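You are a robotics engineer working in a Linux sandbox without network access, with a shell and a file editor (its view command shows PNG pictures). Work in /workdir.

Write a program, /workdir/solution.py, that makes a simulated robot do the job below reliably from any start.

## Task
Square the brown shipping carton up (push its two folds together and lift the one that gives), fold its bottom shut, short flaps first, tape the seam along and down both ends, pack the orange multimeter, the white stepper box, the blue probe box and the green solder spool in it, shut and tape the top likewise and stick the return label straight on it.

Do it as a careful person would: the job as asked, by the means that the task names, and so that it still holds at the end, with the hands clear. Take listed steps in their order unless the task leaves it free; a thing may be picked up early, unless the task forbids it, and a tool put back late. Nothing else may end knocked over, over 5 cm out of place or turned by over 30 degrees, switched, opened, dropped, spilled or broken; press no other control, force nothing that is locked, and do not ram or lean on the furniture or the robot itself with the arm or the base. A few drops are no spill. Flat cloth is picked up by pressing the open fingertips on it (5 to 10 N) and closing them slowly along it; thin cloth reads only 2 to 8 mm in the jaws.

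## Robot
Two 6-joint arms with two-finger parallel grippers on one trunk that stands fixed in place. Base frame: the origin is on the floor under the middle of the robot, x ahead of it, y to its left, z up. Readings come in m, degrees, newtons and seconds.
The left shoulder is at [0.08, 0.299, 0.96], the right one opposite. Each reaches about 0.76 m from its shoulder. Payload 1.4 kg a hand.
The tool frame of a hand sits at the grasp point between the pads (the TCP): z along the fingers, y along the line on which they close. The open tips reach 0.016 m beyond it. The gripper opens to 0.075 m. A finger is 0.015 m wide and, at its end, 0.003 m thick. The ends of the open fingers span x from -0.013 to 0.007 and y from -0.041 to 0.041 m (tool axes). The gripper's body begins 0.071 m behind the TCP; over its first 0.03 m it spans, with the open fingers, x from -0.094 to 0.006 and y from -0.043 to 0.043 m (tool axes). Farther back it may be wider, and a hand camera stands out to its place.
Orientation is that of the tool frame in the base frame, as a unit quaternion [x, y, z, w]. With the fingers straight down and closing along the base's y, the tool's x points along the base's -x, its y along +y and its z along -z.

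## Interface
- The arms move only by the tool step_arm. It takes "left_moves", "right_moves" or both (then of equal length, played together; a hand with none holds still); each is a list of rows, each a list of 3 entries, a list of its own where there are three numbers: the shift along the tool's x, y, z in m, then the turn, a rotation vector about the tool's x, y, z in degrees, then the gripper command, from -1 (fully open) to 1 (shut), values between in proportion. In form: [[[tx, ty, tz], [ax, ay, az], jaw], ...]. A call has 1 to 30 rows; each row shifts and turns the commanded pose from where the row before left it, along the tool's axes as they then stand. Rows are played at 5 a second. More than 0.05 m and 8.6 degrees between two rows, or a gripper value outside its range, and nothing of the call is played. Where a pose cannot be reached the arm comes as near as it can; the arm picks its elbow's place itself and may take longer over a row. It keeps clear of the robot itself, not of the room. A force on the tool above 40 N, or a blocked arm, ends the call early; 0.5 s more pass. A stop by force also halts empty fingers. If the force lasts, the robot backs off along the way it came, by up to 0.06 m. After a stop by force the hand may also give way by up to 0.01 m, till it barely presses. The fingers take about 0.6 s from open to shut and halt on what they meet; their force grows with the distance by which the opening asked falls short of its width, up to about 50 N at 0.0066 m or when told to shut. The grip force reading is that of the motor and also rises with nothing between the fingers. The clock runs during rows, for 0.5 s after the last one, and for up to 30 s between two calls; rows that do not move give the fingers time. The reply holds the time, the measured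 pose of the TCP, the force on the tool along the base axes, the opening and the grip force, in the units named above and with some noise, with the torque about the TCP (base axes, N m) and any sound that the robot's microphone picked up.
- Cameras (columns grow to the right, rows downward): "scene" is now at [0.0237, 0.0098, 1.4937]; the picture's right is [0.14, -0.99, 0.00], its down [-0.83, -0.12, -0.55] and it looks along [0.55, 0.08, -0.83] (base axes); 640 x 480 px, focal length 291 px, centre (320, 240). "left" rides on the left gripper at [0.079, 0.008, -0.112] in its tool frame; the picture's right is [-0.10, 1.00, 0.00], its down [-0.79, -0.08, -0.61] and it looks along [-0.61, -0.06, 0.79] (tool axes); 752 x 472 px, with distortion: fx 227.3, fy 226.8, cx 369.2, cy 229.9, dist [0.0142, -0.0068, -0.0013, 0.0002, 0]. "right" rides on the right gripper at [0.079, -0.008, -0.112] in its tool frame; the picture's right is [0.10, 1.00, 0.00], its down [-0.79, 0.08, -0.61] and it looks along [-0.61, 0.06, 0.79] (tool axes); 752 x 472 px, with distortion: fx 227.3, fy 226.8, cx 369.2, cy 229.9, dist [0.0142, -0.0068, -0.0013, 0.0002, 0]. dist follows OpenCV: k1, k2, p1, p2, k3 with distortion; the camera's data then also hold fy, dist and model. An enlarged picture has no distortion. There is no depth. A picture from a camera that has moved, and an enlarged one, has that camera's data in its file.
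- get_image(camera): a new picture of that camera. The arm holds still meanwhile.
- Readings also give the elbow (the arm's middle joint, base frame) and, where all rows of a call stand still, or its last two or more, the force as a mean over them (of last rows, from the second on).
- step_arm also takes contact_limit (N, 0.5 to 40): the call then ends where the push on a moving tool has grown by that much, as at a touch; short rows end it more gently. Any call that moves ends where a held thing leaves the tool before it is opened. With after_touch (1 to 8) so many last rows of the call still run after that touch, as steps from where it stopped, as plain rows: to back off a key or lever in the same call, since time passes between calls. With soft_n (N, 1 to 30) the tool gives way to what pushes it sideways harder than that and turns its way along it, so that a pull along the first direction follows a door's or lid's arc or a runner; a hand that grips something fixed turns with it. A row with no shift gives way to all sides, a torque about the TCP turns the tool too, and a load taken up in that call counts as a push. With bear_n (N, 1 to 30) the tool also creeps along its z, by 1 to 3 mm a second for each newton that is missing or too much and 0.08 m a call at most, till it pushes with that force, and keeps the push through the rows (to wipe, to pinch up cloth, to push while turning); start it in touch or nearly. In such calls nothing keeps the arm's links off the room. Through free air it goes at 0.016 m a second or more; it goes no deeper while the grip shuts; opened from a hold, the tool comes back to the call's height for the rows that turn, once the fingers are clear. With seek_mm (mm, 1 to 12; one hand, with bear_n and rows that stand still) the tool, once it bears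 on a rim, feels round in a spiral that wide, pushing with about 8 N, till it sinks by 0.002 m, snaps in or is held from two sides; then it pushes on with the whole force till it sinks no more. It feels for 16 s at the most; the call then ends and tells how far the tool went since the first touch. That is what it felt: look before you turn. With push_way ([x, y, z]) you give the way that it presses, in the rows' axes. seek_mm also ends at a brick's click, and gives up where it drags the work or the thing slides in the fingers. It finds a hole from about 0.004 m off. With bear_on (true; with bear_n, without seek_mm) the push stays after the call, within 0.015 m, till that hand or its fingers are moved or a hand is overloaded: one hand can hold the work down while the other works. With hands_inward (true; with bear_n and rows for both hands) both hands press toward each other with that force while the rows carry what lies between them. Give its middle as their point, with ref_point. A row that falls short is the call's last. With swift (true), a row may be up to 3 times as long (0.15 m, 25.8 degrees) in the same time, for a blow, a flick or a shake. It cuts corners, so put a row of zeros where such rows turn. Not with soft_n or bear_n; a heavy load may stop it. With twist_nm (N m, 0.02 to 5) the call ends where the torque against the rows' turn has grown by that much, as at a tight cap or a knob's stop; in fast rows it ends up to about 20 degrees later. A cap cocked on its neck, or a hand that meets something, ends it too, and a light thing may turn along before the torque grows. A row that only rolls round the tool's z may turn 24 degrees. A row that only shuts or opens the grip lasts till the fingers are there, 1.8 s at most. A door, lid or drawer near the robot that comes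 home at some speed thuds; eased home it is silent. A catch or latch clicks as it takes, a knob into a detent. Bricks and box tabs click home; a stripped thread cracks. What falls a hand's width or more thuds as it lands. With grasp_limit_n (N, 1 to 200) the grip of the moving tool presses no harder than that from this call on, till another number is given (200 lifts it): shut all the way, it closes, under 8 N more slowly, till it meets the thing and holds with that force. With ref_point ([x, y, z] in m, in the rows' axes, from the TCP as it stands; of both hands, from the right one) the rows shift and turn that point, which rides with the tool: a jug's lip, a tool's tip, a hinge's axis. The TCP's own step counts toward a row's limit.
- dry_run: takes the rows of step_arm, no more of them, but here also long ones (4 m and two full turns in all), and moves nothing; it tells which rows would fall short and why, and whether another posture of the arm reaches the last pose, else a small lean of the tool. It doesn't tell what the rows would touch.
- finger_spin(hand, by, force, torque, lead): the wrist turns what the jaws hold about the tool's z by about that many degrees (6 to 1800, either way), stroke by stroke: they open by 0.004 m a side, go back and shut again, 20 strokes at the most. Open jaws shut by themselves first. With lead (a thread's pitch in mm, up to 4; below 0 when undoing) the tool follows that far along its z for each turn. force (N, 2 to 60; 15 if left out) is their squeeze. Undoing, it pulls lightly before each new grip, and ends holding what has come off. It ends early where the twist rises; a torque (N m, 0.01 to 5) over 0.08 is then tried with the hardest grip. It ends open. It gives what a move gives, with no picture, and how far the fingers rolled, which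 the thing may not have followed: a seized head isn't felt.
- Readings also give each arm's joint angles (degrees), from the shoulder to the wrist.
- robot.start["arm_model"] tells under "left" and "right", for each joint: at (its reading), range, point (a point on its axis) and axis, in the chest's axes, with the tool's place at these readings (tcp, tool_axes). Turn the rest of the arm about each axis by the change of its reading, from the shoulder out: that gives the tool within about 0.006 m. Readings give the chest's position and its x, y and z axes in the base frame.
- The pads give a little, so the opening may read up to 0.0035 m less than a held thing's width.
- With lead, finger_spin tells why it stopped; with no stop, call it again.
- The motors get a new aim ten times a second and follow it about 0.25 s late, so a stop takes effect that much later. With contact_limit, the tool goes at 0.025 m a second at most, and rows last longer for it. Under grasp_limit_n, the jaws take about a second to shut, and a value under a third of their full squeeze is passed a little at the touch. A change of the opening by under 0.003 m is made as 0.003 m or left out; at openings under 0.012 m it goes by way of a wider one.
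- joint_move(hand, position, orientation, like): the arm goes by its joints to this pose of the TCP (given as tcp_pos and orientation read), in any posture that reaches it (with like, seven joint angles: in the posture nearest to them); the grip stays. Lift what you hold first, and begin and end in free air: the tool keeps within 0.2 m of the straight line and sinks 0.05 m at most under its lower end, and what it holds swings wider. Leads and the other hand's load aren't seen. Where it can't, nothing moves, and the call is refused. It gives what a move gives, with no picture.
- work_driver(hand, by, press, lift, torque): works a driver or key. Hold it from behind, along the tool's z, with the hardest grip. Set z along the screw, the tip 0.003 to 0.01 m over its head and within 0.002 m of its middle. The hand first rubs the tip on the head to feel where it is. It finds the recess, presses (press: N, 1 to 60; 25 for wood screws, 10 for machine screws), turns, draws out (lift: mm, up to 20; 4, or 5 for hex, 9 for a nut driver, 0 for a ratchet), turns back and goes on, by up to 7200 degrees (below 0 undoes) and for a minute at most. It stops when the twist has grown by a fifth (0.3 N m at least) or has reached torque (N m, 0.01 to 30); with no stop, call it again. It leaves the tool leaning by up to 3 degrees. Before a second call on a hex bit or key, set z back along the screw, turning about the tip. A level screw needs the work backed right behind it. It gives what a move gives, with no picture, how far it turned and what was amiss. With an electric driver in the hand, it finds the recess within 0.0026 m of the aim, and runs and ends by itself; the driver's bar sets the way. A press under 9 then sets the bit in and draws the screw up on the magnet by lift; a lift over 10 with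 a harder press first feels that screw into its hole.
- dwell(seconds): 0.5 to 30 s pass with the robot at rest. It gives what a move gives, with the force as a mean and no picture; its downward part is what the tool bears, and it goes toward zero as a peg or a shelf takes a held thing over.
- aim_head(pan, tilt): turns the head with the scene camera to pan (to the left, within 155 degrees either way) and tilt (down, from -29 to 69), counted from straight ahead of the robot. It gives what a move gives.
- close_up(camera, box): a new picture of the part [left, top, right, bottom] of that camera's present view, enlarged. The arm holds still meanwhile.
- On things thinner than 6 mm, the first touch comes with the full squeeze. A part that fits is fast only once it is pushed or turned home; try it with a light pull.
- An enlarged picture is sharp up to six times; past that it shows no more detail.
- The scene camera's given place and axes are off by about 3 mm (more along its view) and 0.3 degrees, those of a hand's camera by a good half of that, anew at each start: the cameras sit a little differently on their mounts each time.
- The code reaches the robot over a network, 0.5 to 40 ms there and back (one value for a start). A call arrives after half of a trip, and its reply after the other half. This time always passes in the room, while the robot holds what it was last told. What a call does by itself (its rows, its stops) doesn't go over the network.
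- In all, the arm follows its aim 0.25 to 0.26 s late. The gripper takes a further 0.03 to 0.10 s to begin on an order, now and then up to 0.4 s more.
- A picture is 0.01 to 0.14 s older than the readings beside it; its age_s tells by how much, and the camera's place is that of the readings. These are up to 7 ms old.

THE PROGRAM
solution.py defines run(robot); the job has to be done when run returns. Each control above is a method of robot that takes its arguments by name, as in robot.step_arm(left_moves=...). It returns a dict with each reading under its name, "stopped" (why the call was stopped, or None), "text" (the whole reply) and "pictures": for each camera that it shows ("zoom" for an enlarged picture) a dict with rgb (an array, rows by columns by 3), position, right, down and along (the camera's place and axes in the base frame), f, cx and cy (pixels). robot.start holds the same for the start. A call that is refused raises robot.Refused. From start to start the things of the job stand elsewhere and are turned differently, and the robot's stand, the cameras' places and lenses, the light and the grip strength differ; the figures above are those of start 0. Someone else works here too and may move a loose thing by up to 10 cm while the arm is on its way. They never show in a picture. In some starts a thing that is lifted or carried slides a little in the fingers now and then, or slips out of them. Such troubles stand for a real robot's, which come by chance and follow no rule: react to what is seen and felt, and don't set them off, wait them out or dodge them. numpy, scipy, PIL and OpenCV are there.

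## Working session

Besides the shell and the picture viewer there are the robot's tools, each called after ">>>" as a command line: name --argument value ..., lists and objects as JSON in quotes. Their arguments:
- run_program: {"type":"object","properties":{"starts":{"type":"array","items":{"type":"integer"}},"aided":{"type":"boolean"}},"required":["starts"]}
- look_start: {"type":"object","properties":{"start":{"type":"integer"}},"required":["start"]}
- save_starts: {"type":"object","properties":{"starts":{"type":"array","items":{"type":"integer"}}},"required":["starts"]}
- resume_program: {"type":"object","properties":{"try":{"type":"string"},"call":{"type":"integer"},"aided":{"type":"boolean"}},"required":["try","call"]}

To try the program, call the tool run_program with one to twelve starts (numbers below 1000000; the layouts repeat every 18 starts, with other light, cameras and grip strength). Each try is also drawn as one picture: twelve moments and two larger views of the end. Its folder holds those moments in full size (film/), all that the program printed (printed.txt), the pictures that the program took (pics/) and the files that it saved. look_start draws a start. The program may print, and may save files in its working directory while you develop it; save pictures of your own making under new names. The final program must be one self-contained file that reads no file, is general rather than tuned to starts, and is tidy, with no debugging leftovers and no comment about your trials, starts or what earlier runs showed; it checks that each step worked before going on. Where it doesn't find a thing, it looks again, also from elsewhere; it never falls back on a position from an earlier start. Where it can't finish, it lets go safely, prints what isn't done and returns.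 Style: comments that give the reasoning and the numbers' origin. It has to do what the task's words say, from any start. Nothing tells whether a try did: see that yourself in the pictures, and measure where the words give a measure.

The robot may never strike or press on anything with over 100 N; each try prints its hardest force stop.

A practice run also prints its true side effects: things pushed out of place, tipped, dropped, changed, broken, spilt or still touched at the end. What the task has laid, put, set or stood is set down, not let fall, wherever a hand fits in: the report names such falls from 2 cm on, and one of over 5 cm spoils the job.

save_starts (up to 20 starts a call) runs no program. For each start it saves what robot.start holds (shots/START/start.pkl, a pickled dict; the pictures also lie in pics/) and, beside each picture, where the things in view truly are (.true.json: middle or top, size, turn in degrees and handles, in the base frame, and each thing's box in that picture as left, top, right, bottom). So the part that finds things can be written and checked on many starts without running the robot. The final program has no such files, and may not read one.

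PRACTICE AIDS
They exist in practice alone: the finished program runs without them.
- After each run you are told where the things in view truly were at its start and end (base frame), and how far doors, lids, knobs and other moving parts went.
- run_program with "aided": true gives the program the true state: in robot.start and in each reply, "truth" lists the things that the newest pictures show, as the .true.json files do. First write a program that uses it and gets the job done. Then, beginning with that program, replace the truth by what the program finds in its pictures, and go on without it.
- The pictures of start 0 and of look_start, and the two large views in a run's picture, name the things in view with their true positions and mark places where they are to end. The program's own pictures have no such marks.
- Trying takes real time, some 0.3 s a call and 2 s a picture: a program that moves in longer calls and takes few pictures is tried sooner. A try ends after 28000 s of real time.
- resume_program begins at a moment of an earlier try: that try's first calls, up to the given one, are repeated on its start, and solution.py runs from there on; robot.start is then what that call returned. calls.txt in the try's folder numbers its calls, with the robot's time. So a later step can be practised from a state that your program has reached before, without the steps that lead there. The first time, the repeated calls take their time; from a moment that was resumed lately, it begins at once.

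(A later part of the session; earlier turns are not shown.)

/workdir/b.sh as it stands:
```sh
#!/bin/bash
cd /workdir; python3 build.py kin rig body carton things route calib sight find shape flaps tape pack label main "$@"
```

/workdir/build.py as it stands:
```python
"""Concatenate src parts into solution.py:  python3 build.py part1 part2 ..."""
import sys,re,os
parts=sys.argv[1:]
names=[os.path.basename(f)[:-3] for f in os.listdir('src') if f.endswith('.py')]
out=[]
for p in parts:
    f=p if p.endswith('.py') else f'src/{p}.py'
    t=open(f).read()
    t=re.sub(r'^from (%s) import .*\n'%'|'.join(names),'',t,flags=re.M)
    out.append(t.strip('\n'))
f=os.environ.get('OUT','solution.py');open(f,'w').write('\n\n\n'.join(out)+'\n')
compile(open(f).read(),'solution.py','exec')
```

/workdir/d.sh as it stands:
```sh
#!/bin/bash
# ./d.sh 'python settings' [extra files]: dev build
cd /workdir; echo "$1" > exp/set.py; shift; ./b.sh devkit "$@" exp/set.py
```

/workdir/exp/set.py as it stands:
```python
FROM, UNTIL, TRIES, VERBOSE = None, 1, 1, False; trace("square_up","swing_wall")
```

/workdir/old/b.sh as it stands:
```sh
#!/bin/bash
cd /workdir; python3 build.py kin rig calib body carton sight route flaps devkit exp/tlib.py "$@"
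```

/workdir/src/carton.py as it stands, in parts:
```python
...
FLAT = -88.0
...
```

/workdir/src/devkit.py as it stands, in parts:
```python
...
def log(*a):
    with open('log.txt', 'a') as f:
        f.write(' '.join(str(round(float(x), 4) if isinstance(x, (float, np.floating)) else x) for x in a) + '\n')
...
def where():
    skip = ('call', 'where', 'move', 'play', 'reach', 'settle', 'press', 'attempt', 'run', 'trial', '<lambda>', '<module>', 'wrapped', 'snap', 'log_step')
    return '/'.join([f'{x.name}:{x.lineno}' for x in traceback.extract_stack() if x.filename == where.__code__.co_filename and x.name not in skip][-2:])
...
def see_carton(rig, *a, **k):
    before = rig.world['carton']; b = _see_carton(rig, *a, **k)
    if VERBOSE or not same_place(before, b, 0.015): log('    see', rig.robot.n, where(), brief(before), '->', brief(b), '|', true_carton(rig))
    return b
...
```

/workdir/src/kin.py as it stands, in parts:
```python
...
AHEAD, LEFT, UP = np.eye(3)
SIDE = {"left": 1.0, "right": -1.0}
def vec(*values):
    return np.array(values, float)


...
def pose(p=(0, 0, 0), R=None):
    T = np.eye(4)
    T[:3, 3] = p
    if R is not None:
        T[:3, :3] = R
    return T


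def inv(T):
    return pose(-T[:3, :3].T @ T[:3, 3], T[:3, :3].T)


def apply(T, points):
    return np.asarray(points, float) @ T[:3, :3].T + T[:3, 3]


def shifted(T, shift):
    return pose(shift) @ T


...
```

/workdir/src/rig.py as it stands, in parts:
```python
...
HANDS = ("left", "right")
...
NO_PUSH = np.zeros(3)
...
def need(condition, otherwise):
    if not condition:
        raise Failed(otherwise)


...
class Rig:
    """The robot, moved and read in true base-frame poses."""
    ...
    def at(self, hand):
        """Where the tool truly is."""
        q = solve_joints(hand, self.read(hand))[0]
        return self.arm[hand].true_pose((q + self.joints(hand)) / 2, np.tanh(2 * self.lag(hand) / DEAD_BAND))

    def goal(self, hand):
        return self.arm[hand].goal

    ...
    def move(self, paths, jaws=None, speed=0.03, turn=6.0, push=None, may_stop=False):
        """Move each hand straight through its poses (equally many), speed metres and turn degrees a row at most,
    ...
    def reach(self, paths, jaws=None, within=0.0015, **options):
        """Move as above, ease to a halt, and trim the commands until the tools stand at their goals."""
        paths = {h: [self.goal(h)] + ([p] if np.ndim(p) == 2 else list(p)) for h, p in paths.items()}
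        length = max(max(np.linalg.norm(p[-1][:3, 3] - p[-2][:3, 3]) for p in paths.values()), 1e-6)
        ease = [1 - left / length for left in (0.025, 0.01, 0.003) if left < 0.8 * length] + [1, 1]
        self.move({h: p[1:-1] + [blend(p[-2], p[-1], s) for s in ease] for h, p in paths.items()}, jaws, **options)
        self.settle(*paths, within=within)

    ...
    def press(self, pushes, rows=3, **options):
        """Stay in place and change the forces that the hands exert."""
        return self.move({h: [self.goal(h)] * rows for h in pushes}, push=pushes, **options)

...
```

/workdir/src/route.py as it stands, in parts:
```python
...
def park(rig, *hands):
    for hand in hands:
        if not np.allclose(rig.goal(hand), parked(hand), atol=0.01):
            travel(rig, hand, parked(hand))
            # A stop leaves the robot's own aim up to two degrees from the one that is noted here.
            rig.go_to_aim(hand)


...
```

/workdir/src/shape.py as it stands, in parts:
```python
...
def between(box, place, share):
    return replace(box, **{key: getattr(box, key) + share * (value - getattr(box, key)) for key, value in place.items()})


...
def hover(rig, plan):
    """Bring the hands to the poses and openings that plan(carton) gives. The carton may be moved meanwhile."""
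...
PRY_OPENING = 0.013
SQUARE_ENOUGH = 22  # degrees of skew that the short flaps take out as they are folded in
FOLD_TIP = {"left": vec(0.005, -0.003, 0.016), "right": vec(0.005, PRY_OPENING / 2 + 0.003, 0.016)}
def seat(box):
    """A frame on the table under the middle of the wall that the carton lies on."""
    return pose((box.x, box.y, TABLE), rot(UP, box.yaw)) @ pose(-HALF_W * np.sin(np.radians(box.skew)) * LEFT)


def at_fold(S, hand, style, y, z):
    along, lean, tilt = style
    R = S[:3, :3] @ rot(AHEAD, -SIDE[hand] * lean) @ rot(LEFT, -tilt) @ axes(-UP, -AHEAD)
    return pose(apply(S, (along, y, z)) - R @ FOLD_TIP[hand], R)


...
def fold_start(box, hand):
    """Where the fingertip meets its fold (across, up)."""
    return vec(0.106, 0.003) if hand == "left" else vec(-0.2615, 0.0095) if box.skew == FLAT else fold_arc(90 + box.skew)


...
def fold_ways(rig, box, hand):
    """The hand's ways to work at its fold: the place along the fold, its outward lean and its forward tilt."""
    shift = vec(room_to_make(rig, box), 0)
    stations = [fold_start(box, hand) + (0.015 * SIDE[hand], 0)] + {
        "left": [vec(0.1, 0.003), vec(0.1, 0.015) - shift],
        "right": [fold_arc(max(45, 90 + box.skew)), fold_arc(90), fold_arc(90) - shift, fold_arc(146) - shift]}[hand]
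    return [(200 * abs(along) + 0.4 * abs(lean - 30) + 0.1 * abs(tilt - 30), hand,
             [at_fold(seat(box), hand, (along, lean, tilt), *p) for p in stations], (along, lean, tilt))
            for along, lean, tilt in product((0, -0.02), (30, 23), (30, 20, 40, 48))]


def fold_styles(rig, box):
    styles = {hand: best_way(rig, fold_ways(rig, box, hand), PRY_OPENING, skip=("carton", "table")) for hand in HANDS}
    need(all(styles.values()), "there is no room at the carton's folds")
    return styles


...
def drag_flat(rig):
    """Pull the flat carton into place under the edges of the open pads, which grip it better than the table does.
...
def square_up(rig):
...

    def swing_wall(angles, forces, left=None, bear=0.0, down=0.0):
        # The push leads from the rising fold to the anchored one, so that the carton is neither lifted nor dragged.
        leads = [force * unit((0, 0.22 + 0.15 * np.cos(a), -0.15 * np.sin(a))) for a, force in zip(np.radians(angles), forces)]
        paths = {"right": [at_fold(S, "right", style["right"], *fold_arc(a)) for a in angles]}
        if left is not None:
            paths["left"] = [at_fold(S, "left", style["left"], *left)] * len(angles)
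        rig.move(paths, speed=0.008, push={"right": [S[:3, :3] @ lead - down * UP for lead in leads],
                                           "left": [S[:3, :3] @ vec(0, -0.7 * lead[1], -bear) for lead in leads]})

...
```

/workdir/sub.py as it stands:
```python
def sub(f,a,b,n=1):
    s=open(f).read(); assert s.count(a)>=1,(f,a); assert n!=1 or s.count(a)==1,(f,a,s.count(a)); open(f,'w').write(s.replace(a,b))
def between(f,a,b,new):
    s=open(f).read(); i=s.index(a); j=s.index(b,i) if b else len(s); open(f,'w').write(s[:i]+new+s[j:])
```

>>> run_program --starts '[54]' --aided true

```text
start 54: the program ran to its end; ended at 247 s after 157 calls; force stops 2, the hardest at 40 N; side effects: none; picture: runs/153_start54/film.png
truly, at the start (base frame, m): orange multimeter middle [0.372, 0.333, 0.755], turned 164.0 degrees; brown shipping carton inside top [0.447, 0.125, 0.818], turned -90.0 degrees; white stepper box middle [0.362, 0.445, 0.759], turned -40.0 degrees; blue probe box middle [0.495, 0.316, 0.752], turned -167.0 degrees; green solder spool middle [0.492, -0.36, 0.754], turned -75.0 degrees; return label middle [0.597, 0.36, 0.815], turned -90.0 degrees; brown shipping carton back bottom flap middle [0.403, -0.025, 0.751], turned to 0.0 degrees (shut 90.0, open 0.0); brown shipping carton front bottom flap middle [0.403, 0.125, 0.742], turned to 0.0 degrees (shut 90.0, open 0.0); brown shipping carton back wall middle [0.487, -0.025, 0.751], turned to 178.0 degrees (shut 90.0, open 0.0); brown shipping carton left bottom flap middle [0.407, 0.16, 0.748], turned to 0.0 degrees (shut 90.0, open 0.0); brown shipping carton left wall middle [0.487, 0.16, 0.748], turned to 2.0 degrees (shut 90.0, open 0.0); brown shipping carton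 back top flap middle [0.571, -0.025, 0.751], turned to 0.0 degrees (shut 90.0, open 0.0); blue tape gun middle [0.511, -0.261, 0.769], turned 10.0 degrees; brown shipping carton left top flap middle [0.567, 0.16, 0.748], turned to 0.0 degrees (shut 90.0, open 0.0); brown shipping carton front top flap middle [0.571, 0.125, 0.742], turned to 0.0 degrees (shut 90.0, open 0.0); label feeder middle [0.623, 0.36, 0.777], turned -90.0 degrees
truly, at the end (base frame, m): brown shipping carton middle [0.474, 0.066, 0.742], turned -89.0 degrees; orange multimeter middle [0.372, 0.333, 0.755], turned 164.0 degrees; brown shipping carton inside top [0.434, 0.065, 0.818], turned -89.0 degrees; white stepper box middle [0.362, 0.445, 0.759], turned -40.0 degrees; blue probe box middle [0.495, 0.316, 0.752], turned -167.0 degrees; green solder spool middle [0.492, -0.36, 0.754], turned -75.0 degrees; return label middle [0.597, 0.36, 0.815], turned -90.0 degrees; brown shipping carton left wall middle [0.473, 0.101, 0.748], turned to 2.0 degrees (shut 90.0, open 0.0); brown shipping carton back wall middle [0.476, -0.084, 0.751], turned to 178.0 degrees (shut 90.0, open 0.0); brown shipping carton back bottom flap middle [0.393, -0.086, 0.751], turned to 0.0 degrees (shut 90.0, open 0.0); brown shipping carton left bottom flap middle [0.393, 0.099, 0.748], turned to 0.0 degrees (shut 90.0, open 0.0); brown shipping carton left top flap middle [0.553, 0.102, 0.748], turned to 0.0 degrees (shut 90.0, open 0.0); brown shipping carton front bottom flap middle [0.39, 0.064, 0.742], turned to 0.1 degrees (shut 90.0, open 0.0); brown shipping carton back top flap middle [0.56, -0.083, 0.751], turned to 0.0 degrees (shut 90.0, open 0.0); brown shipping carton front top flap middle [0.558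, 0.067, 0.742], turned to 0.1 degrees (shut 90.0, open 0.0); blue tape gun middle [0.511, -0.261, 0.769], turned 10.0 degrees
truly, parts that move: brown shipping carton back bottom flap turns from 90 (shut) to 0 (open) degrees: 0 at the start, 0 to 0 on the way, 0 at the end; brown shipping carton front bottom flap turns from 90 (shut) to 0 (open) degrees: 0 at the start, 0 to 0.1 on the way, 0.1 at the end; brown shipping carton back wall turns from 90 (shut) to 0 (open) degrees: 178 at the start, 178 to 178 on the way, 178 at the end; brown shipping carton left bottom flap turns from 90 (shut) to 0 (open) degrees: 0 at the start, 0 to 0 on the way, 0 at the end; brown shipping carton left wall turns from 90 (shut) to 0 (open) degrees: 2 at the start, 2 to 2 on the way, 2 at the end; brown shipping carton back top flap turns from 90 (shut) to 0 (open) degrees: 0 at the start, 0 to 0 on the way, 0 at the end; brown shipping carton left top flap turns from 90 (shut) to 0 (open) degrees: 0 at the start, 0 to 0 on the way, 0 at the end; brown shipping carton front top flap turns from 90 (shut) to 0 (open) degrees: 0 at the start, 0 to 0.1 on the way, 0.1 at the end
could not : the carton has not opened
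```

```bash
cd /workdir && cat runs/153_start54/log.txt | sed 's/  */ /g; s/\[ /[/g; s/ \]/]/g; s/\. / /g' | tail -32 | cut -c1-200
```

```text
found {'leaflet': '(0.650 0.048 0.0)', 'carton': '(0.478 0.047 0.3) sk-88.0 lying f0 n0', 'gun': '(0.417 -0.292 10.2)', 'feeder': '(0.587 0.358 0.3)', 'multimeter': '(0.363 0.333 -15.6)', 'stepper box
== 0 feel for the table [call 98 t 73]
== 1 square the carton up [call 117 t 152]
 square_up:1550 [140] l: tip[0.463 0.213 0.759] miss[-1 -2 1.] F[2 2 5.] r: tip[0.444 -0.181 0.763] miss[-4 2 -2.] F[-1 -1 4.]
 square_up:1551 [144] l: tip[0.462 0.215 0.745] miss[-2 1 -3.] F[2 -1 4.] r: tip[0.446 -0.183 0.752] miss[-2 -1 -2.] F[-4 -0 5.]
 square_up:1552 [147] l: tip[0.463 0.215 0.743] miss[-1 1 -0.] F[-0 4 9.] r: tip[0.447 -0.183 0.751] miss[-1 -1 1.] F[-4 -3 13.]
 square_up:1554 [148] l: tip[0.463 0.212 0.742] miss[-1 12 -1.] F[-2 13 13.] r: tip[0.448 -0.181 0.75] miss[0 -13 1.] F[-14 -16 18.]
 square_up:1559 [149] l: tip[0.463 0.212 0.741] miss[-2 12 -2.] F[-3 14 16.] r: tip[0.448 -0.18 0.75] miss[-0 -12 1.] F[-14 -17 19.]
 square_up:1559 [150] l: tip[0.463 0.211 0.741] miss[-2 11 -2.] F[-2 15 16.] r: tip[0.448 -0.179 0.75] miss[-0 -11 1.] F[-12 -17 18.]
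 STOPPED call 151 square_up:1559 stopped in row 2 (right hand): the force on the tool passed its limit at 40 N (the readings are from after the
 square_up:1559 [151] l: tip[0.463 0.213 0.744] miss[0 0 0.] F[0 1 2.] r: tip[0.444 -0.16 0.752] miss[0 0 0.] F[-2 0 1.]
 STOPPED call 152 square_up:1559 stopped in row 4 (left hand): the force on the tool passed its limit at 40 N (the readings are from after the 
 square_up:1559 [152] l: tip[0.464 0.193 0.743] miss[0 0 0.] F[-7 2 7.] r: tip[0.445 -0.159 0.769] miss[0 0 0.] F[-0 0 -0.]
 swing_wall:1570 [153] r: tip[0.43 -0.113 0.825] miss[-17 33 6.] F[-1 -2 -5.] l: tip[0.447 0.178 0.745] miss[-17 -14 2.] F[2 0 1.]
 see 154 square_up:1578/see_carton:2604 (0.466 0.025 0.5) sk-60.0 lying f0 n0 -> (0.466 -0.011 0.6) sk-88.0 lying f0 n0 | [0.474, 0.066, 0.742] y-89 t0 LW=2 
 >> could not : the carton has not opened
 at mishap [154] l: p[0.444 0.189 0.757] miss[-17 -14.3 1.9] F[2 0 1.] w0.0 r: p[0.426 -0.13 0.832] miss[-17.2 33.4 6.4] F[-1 -2 -5.] w0.013
 [0.474, 0.066, 0.742] y-89 t0 LW=2 
```

```bash
cd /workdir && cat > exp/y.py <<'EOF'
def seat_try(rig, outs, down, lead, forces):
    box = see_carton(rig, "skew")
    def tips(box, style, out, up):
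        return {h: at_fold(seat(box), h, style[h], *(fold_start(box, h) + (SIDE[h] * (out[h] if isinstance(out, dict) else out), up))) for h in HANDS}
    def squeeze(force, left_down, right_down):
        return {"left": S[:3, :3] @ vec(0, -force, -left_down), "right": S[:3, :3] @ vec(0, force, -right_down)}
    def local(h): return apply(inv(S) @ rig.at(h), FOLD_TIP[h])
    def rep(w): log('  ', w, *[f"{h[0]}{(1000*local(h)[1:]).round(1)} F{rig.force(h)[1:].round(0)}" for h in HANDS], 'span', round(1000 * (local('left') - local('right'))[1], 1))
    box = hover(rig, lambda box: {h: (T, PRY_OPENING * (h == "right")) for h, T in tips(box, fold_styles(rig, box), 0.016, 0.05).items()})
    S, style = seat(box), fold_styles(rig, box)
    for hand in HANDS: rig.arm[hand].push_at = FOLD_TIP[hand]
    log('try', outs, down, lead)
    outs = dict(zip(HANDS, outs))
    rig.reach(tips(box, style, outs, 0.015), speed=0.015)
    rig.reach(tips(box, style, outs, 0.005))
    rig.move({h: [T] * 3 for h, T in tips(box, style, outs, 0).items()}, push=squeeze(0, 2, 2), may_stop=True); rep('down')
    for force in forces:
        goals = {h: [at_fold(S, h, style[h], local(h)[1] - SIDE[h] * lead, fold_start(box, h)[1])] * 3 for h in HANDS}
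        rig.move(goals, push=squeeze(force, down, down), may_stop=True); rep(force)
    rig.press(dict.fromkeys(HANDS, NO_PUSH), may_stop=True)
    rig.move({h: [shifted(rig.goal(h), S[:3, :3] @ vec(0, SIDE[h] * 0.015, 0.003)), shifted(rig.goal(h), S[:3, :3] @ vec(0, SIDE[h] * 0.02, 0.05))] for h in HANDS}, speed=0.008, may_stop=True)
    park(rig, *HANDS)
def square_up(rig):
    see_carton(rig, "skew"); drag_flat(rig)
    for a in VARIANTS: seat_try(rig, *a)
EOF
./d.sh 'FROM, UNTIL, TRIES, VERBOSE, SNAPS = ("153_start54","1"), 1, 1, False, False; VARIANTS=[((0.004,0.011),0,0.001,(1.5,3,4.5,6,7.5)),((0.004,0.011),-3,0.001,(1.5,3,4.5,6,7.5)),((0.004,0.011),-6,0.001,(1.5,3,4.5,6))]' exp/y.py
```

```text
(no output)
```

>>> resume_program --try "153_start54" --call 117

```text
start 54: the program ran to its end; ended at 380 s after 89 calls; force stops 0; side effects: none; picture: runs/154_start54/film.png
truly, at the start (base frame, m): orange multimeter middle [0.372, 0.333, 0.755], turned 164.0 degrees; brown shipping carton inside top [0.447, 0.125, 0.818], turned -90.0 degrees; white stepper box middle [0.362, 0.445, 0.759], turned -40.0 degrees; blue probe box middle [0.495, 0.316, 0.752], turned -167.0 degrees; green solder spool middle [0.492, -0.36, 0.754], turned -75.0 degrees; return label middle [0.597, 0.36, 0.815], turned -90.0 degrees; brown shipping carton back bottom flap middle [0.403, -0.025, 0.751], turned to 0.0 degrees (shut 90.0, open 0.0); brown shipping carton front bottom flap middle [0.403, 0.125, 0.742], turned to 0.0 degrees (shut 90.0, open 0.0); brown shipping carton back wall middle [0.487, -0.025, 0.751], turned to 178.0 degrees (shut 90.0, open 0.0); brown shipping carton left bottom flap middle [0.407, 0.16, 0.748], turned to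 0.0 degrees (shut 90.0, open 0.0); brown shipping carton left wall middle [0.487, 0.16, 0.748], turned to 2.0 degrees (shut 90.0, open 0.0); brown shipping carton back top flap middle [0.571, -0.025, 0.751], turned to 0.0 degrees (shut 90.0, open 0.0); blue tape gun middle [0.511, -0.261, 0.769], turned 10.0 degrees; brown shipping carton left top flap middle [0.567, 0.16, 0.748], turned to 0.0 degrees (shut 90.0, open 0.0); brown shipping carton front top flap middle [0.571, 0.125, 0.742], turned to 0.0 degrees (shut 90.0, open 0.0); label feeder middle [0.623, 0.36, 0.777], turned -90.0 degrees
truly, at the end (base frame, m): brown shipping carton middle [0.492, -0.009, 0.742], turned -88.0 degrees; orange multimeter middle [0.372, 0.333, 0.755], turned 164.0 degrees; brown shipping carton inside top [0.452, -0.011, 0.818], turned -88.0 degrees; white stepper box middle [0.362, 0.445, 0.759], turned -40.0 degrees; blue probe box middle [0.495, 0.316, 0.752], turned -167.0 degrees; green solder spool middle [0.487, -0.386, 0.754], turned -77.0 degrees; return label middle [0.597, 0.36, 0.815], turned -90.0 degrees; white sleeve middle [0.399, 0.586, 0.762], turned 90.0 degrees; white sleeve middle [0.399, 0.612, 0.762], turned 90.0 degrees; white sleeve middle [0.399, 0.638, 0.762], turned 90.0 degrees; digit tube middle [0.457, -0.565, 0.778], turned -104.0 degrees; white sleeve middle [0.399, 0.664, 0.762], turned 90.0 degrees; digit tube middle [0.457, -0.519, 0.778], turned -82.0 degrees; digit tube middle [0.457, -0.611, 0.778], turned -65.0 degrees; ball castor middle [0.444, 0.625, 0.765], turned -90.0 degrees; red thumb nut middle [0.358, 0.734, 0.746], turned -90.0 degrees
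truly, parts that move: brown shipping carton back bottom flap turns from 90 (shut) to 0 (open) degrees: 0 at the start, 0 to 0 on the way, 0 at the end; brown shipping carton front bottom flap turns from 90 (shut) to 0 (open) degrees: 0 at the start, 0 to 0.1 on the way, 0.1 at the end; brown shipping carton back wall turns from 90 (shut) to 0 (open) degrees: 178 at the start, 178 to 178 on the way, 178 at the end; brown shipping carton left bottom flap turns from 90 (shut) to 0 (open) degrees: 0 at the start, 0 to 0 on the way, 0 at the end; brown shipping carton left wall turns from 90 (shut) to 0 (open) degrees: 2 at the start, 2 to 2 on the way, 2 at the end; brown shipping carton back top flap turns from 90 (shut) to 0 (open) degrees: 0 at the start, 0 to 0 on the way, 0 at the end; brown shipping carton left top flap turns from 90 (shut) to 0 (open) degrees: 0 at the start, 0 to 0 on the way, 0 at the end; brown shipping carton front top flap turns from 90 (shut) to 0 (open) degrees: 0 at the start, 0 to 0.1 on the way, 0.1 at the end
```

```bash
cd /workdir && cat > lg.sh <<'EOF'
#!/bin/bash
cat $(ls -d /workdir/runs/* | sort -V | tail -${2:-1} | sed 's,$,/log.txt,') | sed 's/  */ /g; s/\[ /[/g; s/ \]/]/g; s/\. / /g; s/\.\]/]/g' | grep -v '^found' | tail -${1:-40} | cut -c1-170
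EOF
chmod +x lg.sh; ./lg.sh
```

```text
== 1 square the carton up [call 117 t 152]
try (0.004, 0.011) 0 0.001
 down l[109.6 3.2] F[-1 5] r[-275.5 11.2] F[-2 13] span 385.1
 1.5 l[108.6 3.6] F[4 7] r[-274.2 11.4] F[-0 5] span 382.8
 3 l[96.7 5.6] F[0 4] r[-272.9 11.5] F[-6 9] span 369.6
 4.5 l[93.2 5.2] F[7 5] r[-272.1 11.6] F[-10 10] span 365.3
 6 l[92.3 5.3] F[8 5] r[-271.9 11.4] F[-11 10] span 364.2
 7.5 l[91.2 5.6] F[11 4] r[-271.3 11.5] F[-13 9] span 362.5
try (0.004, 0.011) -3 0.001
 down l[110.4 3.1] F[-0 7] r[-273.1 8.5] F[1 9] span 383.5
 1.5 l[105.7 9.1] F[1 3] r[-270.3 19.1] F[-0 2] span 376.0
 3 l[89.6 10.5] F[1 2] r[-254.9 23.3] F[-2 2] span 344.4
 4.5 l[67.5 13.3] F[2 2] r[-229.2 29.4] F[-2 3] span 296.8
 6 l[37.9 22] F[3 3] r[-189.7 36.9] F[-2 4] span 227.6
 7.5 l[-0.6 30.2] F[4 4] r[-141.7 46.3] F[-4 3] span 141.1
 see 184 seat_try:2724/see_carton:2604 (0.471 0.008 0.2) sk-88.0 lying f0 n0 -> (0.480 -0.103 3.2) sk-88.0 lying f0 n0 | 
try (0.004, 0.011) -6 0.001
 down l[108.4 7.3] F[2 9] r[-272.4 30.3] F[-4 31] span 380.8
 1.5 l[83.8 31.7] F[2 3] r[-264 31.3] F[-4 16] span 347.8
 3 l[47.1 50.7] F[3 4] r[-243.8 21.8] F[-2 3] span 290.9
 4.5 l[-2.9 63.1] F[5 4] r[-220.9 17.1] F[-3 1] span 217.9
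 6 l[-69.1 79] F[5 2] r[-193.5 17.5] F[-3 -0] span 124.4
== end [call 206 t 380]
```

```bash
cd /workdir && python3 - <<'EOF'
from sub import *
sub('src/shape.py','''    return vec(0.106, 0.003) if hand''','''    return vec(LEFT_FOLD, 0.003) if hand''')
sub('src/shape.py','''SQUARE_ENOUGH = 22''','''LEFT_FOLD = 0.1015  # from the middle of the wall that the carton lies on
SQUARE_ENOUGH = 22''')
sub('src/shape.py','''stations = [fold_start(box, hand) + (0.015 * SIDE[hand], 0)]''','''stations = [fold_start(box, hand) + (0.016 * SIDE[hand], 0)]''')
between('src/shape.py','''def square_up(rig):''','''    def swing_wall(''','''def break_creases(rig):
    """Seat a fingertip at each fold and squeeze until the right fold rises. Gives the seat's frame and the hands' styles."""
    def outside(box, out, up):
        return {h: at_fold(seat(box), h, styles(box)[h], *(fold_start(box, h) + (SIDE[h] * out[h], up))) for h in HANDS}

    def tip(hand):
        return apply(inv(S) @ rig.at(hand), FOLD_TIP[hand])[1:]

    def squeeze(left, right, force, left_down, right_down):
        rig.move({"left": [at_fold(S, "left", style["left"], *left)] * 4, "right": [at_fold(S, "right", style["right"], *right)] * 4},
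                 push={"left": S[:3, :3] @ vec(0, -force, -left_down), "right": S[:3, :3] @ vec(0, force, -right_down)}, may_stop=True)

    styles, out = partial(fold_styles, rig), {"left": 0.01, "right": 0.013}
    box = hover(rig, lambda box: {h: (T, PRY_OPENING * (h == "right")) for h, T in outside(box, out, 0.05).items()})
    S, style = seat(box), fold_styles(rig, box)
    left, right = [fold_start(box, hand) for hand in HANDS]
    for hand in HANDS:
        rig.arm[hand].push_at = FOLD_TIP[hand]
    rig.reach(outside(box, out, 0.015), speed=0.015)
    rig.reach(outside(box, out, 0.005))
    squeeze(left + (out["left"], 0), right - (out["right"], 0), 0, 2, 2)
    # A leaning finger that is pushed along the table jams on it and then jumps. So the right one stays where it stands,
    # and the left one, barely bearing on the table, pushes the carton's groove onto it.
    S = S @ pose((tip("right") - right)[0] * LEFT)
    for force in (2, 3, 4, 5, 6, 7.5, 9):
        squeeze((max(LEFT_FOLD, tip("left")[0] - 0.002), left[1]), right, force, 0, 2)
        seated = (tip("left") - tip("right") - left + right)[0] < 0.004
        if seated:
            break
    need(seated, "the fingertips have not come up to the folds")
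    S = S @ pose((tip("left") - left)[0] * LEFT)
    # The flat creases hold until the squeeze is some 15 N with the fold lifted by a centimetre.
    for force, lift in ((6.5, 0), (8, 0), (8, 1), (11, 1), (13, 1), (15, 1), (17, 1), (19, 1)):
        if tip("right")[1] < 0.022:
            squeeze(left, right + (0, 0.012 * lift), force, 6, 2 - 2 * lift)
    # The squeeze has shifted the carton a little: the left fingertips tell where its fold is now.
    return S @ pose((tip("left") - left)[0] * LEFT), style


def square_up(rig):
    """Push the folds together, lift the right one, and bend the creases past square so that they spring back to it."""
    box = see_carton(rig, "skew")
    if abs(box.skew) < SQUARE_ENOUGH:
        return
    if box.skew == FLAT:
        drag_flat(rig)
    S, style = break_creases(rig)
    box = rig.world["carton"]
    risen = 90 + box.skew

''')
sub('src/shape.py','''        return {h: at_fold(seat(box), h, styles(box)[h], *(fold_start(box, h) + (SIDE[h] * out[h], up))) for h in HANDS}''',
'''        style = fold_styles(rig, box) if up > 0.03 else chosen
        return {h: at_fold(seat(box), h, style[h], *(fold_start(box, h) + (SIDE[h] * out[h], up))) for h in HANDS}''')
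between('src/shape.py','''    def outside(box, out, up):''','''    def tip(hand):''','''    def outside(box, style, up):
        return {h: at_fold(seat(box), h, style[h], *(fold_start(box, h) + (SIDE[h] * out[h], up))) for h in HANDS}

''')
sub('src/shape.py','''    styles, out = partial(fold_styles, rig), {"left": 0.01, "right": 0.013}
    box = hover(rig, lambda box: {h: (T, PRY_OPENING * (h == "right")) for h, T in outside(box, out, 0.05).items()})''',
'''    # The tips come down 9 mm outside the carton's edges; the groove is 5 mm deep.
    out = {"left": 0.009, "right": 0.014}
    box = hover(rig, lambda box: {h: (T, PRY_OPENING * (h == "right")) for h, T in outside(box, fold_styles(rig, box), 0.05).items()})''')
sub('src/shape.py','''outside(box, out, 0.015)''','''outside(box, style, 0.015)''')
sub('src/shape.py','''outside(box, out, 0.005)''','''outside(box, style, 0.005)''')
EOF
cat > exp/y.py <<'EOF'
_bc = break_creases
def break_creases(rig):
    plain = Rig.move; out = []
    def wrapped(self, paths, *a, **k):
        ok = plain(self, paths, *a, **k)
        if 'squeeze' in where():
            S = seat(self.world['carton']); l, r = [1000 * apply(inv(S) @ self.at(h), FOLD_TIP[h])[1:] for h in HANDS]
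            out.append(f"{abs(k['push']['left'][1]):.0f}:{l[0]:.0f}/{l[1]:.0f},{l[0]-r[0]:.0f}/{r[1]:.0f}" + '!' * (not ok))
        return ok
    Rig.move = wrapped
    try: return _bc(rig)
    finally: Rig.move = plain; log('  ', *out)
EOF
./d.sh 'FROM, UNTIL, TRIES, VERBOSE = ("153_start54","1"), 1, 2, False' exp/y.py
```

```text
(no output)
```

>>> resume_program --try "153_start54" --call 117

```text
start 54: the program ran to its end; ended at 298 s after 59 calls; force stops 0; side effects: none; picture: runs/155_start54/film.png
truly, at the start (base frame, m): orange multimeter middle [0.372, 0.333, 0.755], turned 164.0 degrees; brown shipping carton inside top [0.447, 0.125, 0.818], turned -90.0 degrees; white stepper box middle [0.362, 0.445, 0.759], turned -40.0 degrees; blue probe box middle [0.495, 0.316, 0.752], turned -167.0 degrees; green solder spool middle [0.492, -0.36, 0.754], turned -75.0 degrees; return label middle [0.597, 0.36, 0.815], turned -90.0 degrees; brown shipping carton back bottom flap middle [0.403, -0.025, 0.751], turned to 0.0 degrees (shut 90.0, open 0.0); brown shipping carton front bottom flap middle [0.403, 0.125, 0.742], turned to 0.0 degrees (shut 90.0, open 0.0); brown shipping carton back wall middle [0.487, -0.025, 0.751], turned to 178.0 degrees (shut 90.0, open 0.0); brown shipping carton left bottom flap middle [0.407, 0.16, 0.748], turned to 0.0 degrees (shut 90.0, open 0.0); brown shipping carton left wall middle [0.487, 0.16, 0.748], turned to 2.0 degrees (shut 90.0, open 0.0); brown shipping carton back top flap middle [0.571, -0.025, 0.751], turned to 0.0 degrees (shut 90.0, open 0.0); blue tape gun middle [0.511, -0.261, 0.769], turned 10.0 degrees; brown shipping carton left top flap middle [0.567, 0.16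, 0.748], turned to 0.0 degrees (shut 90.0, open 0.0); brown shipping carton front top flap middle [0.571, 0.125, 0.742], turned to 0.0 degrees (shut 90.0, open 0.0); label feeder middle [0.623, 0.36, 0.777], turned -90.0 degrees
truly, at the end (base frame, m): brown shipping carton middle [0.473, -0.017, 0.742], turned -89.0 degrees; orange multimeter middle [0.372, 0.333, 0.755], turned 164.0 degrees; brown shipping carton inside top [0.434, -0.018, 0.818], turned -89.0 degrees; white stepper box middle [0.362, 0.445, 0.759], turned -40.0 degrees; blue probe box middle [0.495, 0.316, 0.752], turned -167.0 degrees; green solder spool middle [0.492, -0.36, 0.754], turned -75.0 degrees; return label middle [0.597, 0.36, 0.815], turned -90.0 degrees; white sleeve middle [0.399, 0.586, 0.762], turned 90.0 degrees; white sleeve middle [0.399, 0.612, 0.762], turned 90.0 degrees; white sleeve middle [0.399, 0.638, 0.762], turned 90.0 degrees; digit tube middle [0.457, -0.565, 0.778], turned -104.0 degrees; white sleeve middle [0.399, 0.664, 0.762], turned 90.0 degrees; digit tube middle [0.457, -0.519, 0.778], turned -82.0 degrees; digit tube middle [0.457, -0.611, 0.778], turned -65.0 degrees; ball castor middle [0.444, 0.625, 0.765], turned -90.0 degrees; red thumb nut middle [0.358, 0.734, 0.746], turned -90.0 degrees
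truly, parts that move: brown shipping carton back bottom flap turns from 90 (shut) to 0 (open) degrees: 0 at the start, 0 to 0 on the way, 0 at the end; brown shipping carton front bottom flap turns from 90 (shut) to 0 (open) degrees: 0 at the start, 0 to 1.3 on the way, 1.2 at the end; brown shipping carton back wall turns from 90 (shut) to 0 (open) degrees: 178 at the start, 45 to 178 on the way, 95.3 at the end; brown shipping carton left bottom flap turns from 90 (shut) to 0 (open) degrees: 0 at the start, 0 to 0 on the way, 0 at the end; brown shipping carton left wall turns from 90 (shut) to 0 (open) degrees: 2 at the start, 2 to 135 on the way, 84.7 at the end; brown shipping carton back top flap turns from 90 (shut) to 0 (open) degrees: 0 at the start, 0 to 0 on the way, 0 at the end; brown shipping carton left top flap turns from 90 (shut) to 0 (open) degrees: 0 at the start, 0 to 0 on the way, 0 at the end; brown shipping carton front top flap turns from 90 (shut) to 0 (open) degrees: 0 at the start, 0 to 0.1 on the way, 0 at the end
```

```bash
cd /workdir && ./lg.sh
```

```text
== 1 square the carton up [call 117 t 152]
 0:110/3,385/11 2:109/4,384/11 3:99/4,373/11 4:93/4,368/11 5:92/4,366/11 6:92/2,365/11 8:92/2,364/11 8:92/2,364/14 11:90/2,361/16 13:90/3,360/17 15:89/3,358/17 17:88/3,35
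 (0.465 -0.024 1.6) sk-5.1 lying f0 n0 | 
== end [call 176 t 298]
```

```bash
cd /workdir && ls && cat b.sh d.sh && wc -l src/*.py && grep -n "def break_creases" -A75 src/shape.py
```

```text
b.sh
boxfit.py
build.py
crop.py
d.sh
dev.py
dry.sh
dry_pack.py
e1.py
exp
fake.py
fitm.py
fitm2.py
handview.py
kin_test.py
l.sh
last.sh
lay.py
lc.sh
lg.sh
ll.sh
log.txt
match.py
mont.py
mt.py
new.pkl
o0.txt
o1.txt
old
old.pkl
pd.py
pfit.py
pics
runs
sfm.py
shots
solution.py
solution_dry.py
src
src_old1
src_old2
start0
stiff.py
sub.py
t1.py
t10.py
t11.py
t12.py
t13.py
t14.py
t15.py
t16.py
t17.py
t18.py
t19.py
t2.py
t20.py
t21.py
t22.py
t3.py
t4.py
t5.py
t6.py
t7.py
t8.py
t9.py
tc1.py
tc2.py
tf1.py
tf2.py
tg1.py
tg2.py
tg3.py
tg4.py
tl1.py
tl10.py
tl2.py
tl3.py
tl4.py
tl5.py
tl6.py
tl7.py
tl8.py
tl9.py
tm1.py
tm2.py
tm3.py
tm4.py
tm5.py
tp1.py
tq1.py
tq2.py
tr1.py
tr2.py
tr3.py
tr4.py
truthtab.py
ts1.py
ts10.py
ts11.py
ts12.py
ts2.py
ts3.py
ts4.py
ts5.py
ts6.py
ts7.py
ts8.py
ts9.py
tt2.py
vr.py
vv.py
world.py
#!/bin/bash
cd /workdir; python3 build.py kin rig body carton things route calib sight find shape flaps tape pack label main "$@"
#!/bin/bash
# ./d.sh 'python settings' [extra files]: dev build
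cd /workdir; echo "$1" > exp/set.py; shift; ./b.sh devkit "$@" exp/set.py
    75 src/body.py
   107 src/calib.py
    69 src/carton.py
   185 src/devkit.py
   215 src/find.py
   150 src/flaps.py
   132 src/kin.py
   164 src/label.py
   125 src/main.py
   158 src/pack.py
   328 src/rig.py
   104 src/route.py
   379 src/shape.py
   188 src/sight.py
   233 src/tape.py
   127 src/things.py
  2739 total
188:def break_creases(rig):
189-    """Seat a fingertip at each fold and squeeze until the right fold rises. Gives the seat's frame and the hands' styles."""
190-    def outside(box, style, up):
191-        return {h: at_fold(seat(box), h, style[h], *(fold_start(box, h) + (SIDE[h] * out[h], up))) for h in HANDS}
192-
193-    def tip(hand):
194-        return apply(inv(S) @ rig.at(hand), FOLD_TIP[hand])[1:]
195-
196-    def squeeze(left, right, force, left_down, right_down):
197-        rig.move({"left": [at_fold(S, "left", style["left"], *left)] * 4, "right": [at_fold(S, "right", style["right"], *right)] * 4},
198-                 push={"left": S[:3, :3] @ vec(0, -force, -left_down), "right": S[:3, :3] @ vec(0, force, -right_down)}, may_stop=True)
199-
200-    # The tips come down 9 mm outside the carton's edges; the groove is 5 mm deep.
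201-    out = {"left": 0.009, "right": 0.014}
202-    box = hover(rig, lambda box: {h: (T, PRY_OPENING * (h == "right")) for h, T in outside(box, fold_styles(rig, box), 0.05).items()})
203-    S, style = seat(box), fold_styles(rig, box)
204-    left, right = [fold_start(box, hand) for hand in HANDS]
205-    for hand in HANDS:
206-        rig.arm[hand].push_at = FOLD_TIP[hand]
207-    rig.reach(outside(box, style, 0.015), speed=0.015)
208-    rig.reach(outside(box, style, 0.005))
209-    squeeze(left + (out["left"], 0), right - (out["right"], 0), 0, 2, 2)
210-    # A leaning finger that is pushed along the table jams on it and then jumps. So the right one stays where it stands,
211-    # and the left one, barely bearing on the table, pushes the carton's groove onto it.
212-    S = S @ pose((tip("right") - right)[0] * LEFT)
213-    for force in (2, 3, 4, 5, 6, 7.5, 9):
214-        squeeze((max(LEFT_FOLD, tip("left")[0] - 0.002), left[1]), right, force, 0, 2)
215-        seated = (tip("left") - tip("right") - left + right)[0] < 0.004
216-        if seated:
217-            break
218-    need(seated, "the fingertips have not come up to the folds")
219-    S = S @ pose((tip("left") - left)[0] * LEFT)
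220-    # The flat creases hold until the squeeze is some 15 N with the fold lifted by a centimetre.
221-    for force, lift in ((6.5, 0), (8, 0), (8, 1), (11, 1), (13, 1), (15, 1), (17, 1), (19, 1)):
222-        if tip("right")[1] < 0.022:
223-            squeeze(left, right + (0, 0.012 * lift), force, 6, 2 - 2 * lift)
224-    # The squeeze has shifted the carton a little: the left fingertips tell where its fold is now.
225-    return S @ pose((tip("left") - left)[0] * LEFT), style
226-
227-
228-def square_up(rig):
229-    """Push the folds together, lift the right one, and bend the creases past square so that they spring back to it."""
230-    box = see_carton(rig, "skew")
231-    if abs(box.skew) < SQUARE_ENOUGH:
232-        return
233-    if box.skew == FLAT:
234-        drag_flat(rig)
235-    S, style = break_creases(rig)
236-    box = rig.world["carton"]
237-    risen = 90 + box.skew
238-
239-    def swing_wall(angles, forces, left=None, bear=0.0, down=0.0):
240-        # The push leads from the rising fold to the anchored one, so that the carton is neither lifted nor dragged.
241-        leads = [force * unit((0, 0.22 + 0.15 * np.cos(a), -0.15 * np.sin(a))) for a, force in zip(np.radians(angles), forces)]
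242-        paths = {"right": [at_fold(S, "right", style["right"], *fold_arc(a)) for a in angles]}
243-        if left is not None:
244-            paths["left"] = [at_fold(S, "left", style["left"], *left)] * len(angles)
245-        rig.move(paths, speed=0.008, push={"right": [S[:3, :3] @ lead - down * UP for lead in leads],
246-                                           "left": [S[:3, :3] @ vec(0, -0.7 * lead[1], -bear) for lead in leads]})
247-
248-    for angles in ((12, 12, 20, 20, 30), (45, 60, 75, 90, 90)):
249-        angles = np.maximum(angles, risen)
250-        swing_wall(angles, np.interp(angles, (12, 20, 30, 45, 60, 75), (16, 13, 9, 7, 5, 4)), (0.1005, 0.003), bear=6)
251-        note(rig, skew=angles[-1] - 90.0)
252-        note(rig, **dict(zip("xy", apply(S, HALF_W * np.sin(np.radians(angles[-1] - 90)) * LEFT))))
253-        need(see_carton(rig, "skew").skew + 90 > angles[-1] - 15, "the carton has not opened")
254-    swing_wall([90] * 2, [3] * 2, (0.1035, 0.003))
255-    swing_wall([90] * 2, [3] * 2, (0.1025, 0.015))
256-    S = S @ pose(-room_to_make(rig, box) * LEFT)
257-    swing_wall([90] * 2, [3] * 2, (0.1005, 0.015))
258-    swing_wall([92] * 2, [2] * 2, down=5)
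259-    rig.move({"left": [at_fold(S, "left", style["left"], *p) for p in ((0.12, 0.035), (0.2, 0.14), (0.24, 0.2))]}, push={"left": NO_PUSH})
260-    swing_wall((105, 120, 135, 146, 146, 146), [2] * 6, down=5)
261-    swing_wall((130, 115, 100), [0] * 3)
262-    # From about square on the fingertip rises off the fold, so that it does not draw the wall back with it.
263-    away = [fold_arc(angle) + (0, lift) for angle, lift in ((88, 0.008), (75, 0.025), (70, 0.07))]
```

```bash
cd /workdir && ./b.sh && python3 -c "import solution" && wc -l solution.py && awk 'length>140' solution.py | head && grep -n -i -E "truth|devkit|open\(|pickle|start [0-9]" solution.py | head; cp solution.py old/plain_b.py
```

```text
2554 solution.py
437:    def open(self, hand, width):
1409:    rig.open(hand, opening)
1950:    rig.open("right", GUN_OPENING)
2184:    rig.open(hand, item.size[0] + 0.012)
2211:        rig.open(hand, min(MAX_OPENING, item.size[0] + extra))
2400:    rig.open("left", 0.006)
2492:                rig.open(hand, min(MAX_OPENING, rig.width(hand) + 0.02))
2509:                rig.open(hand, MAX_OPENING)
```

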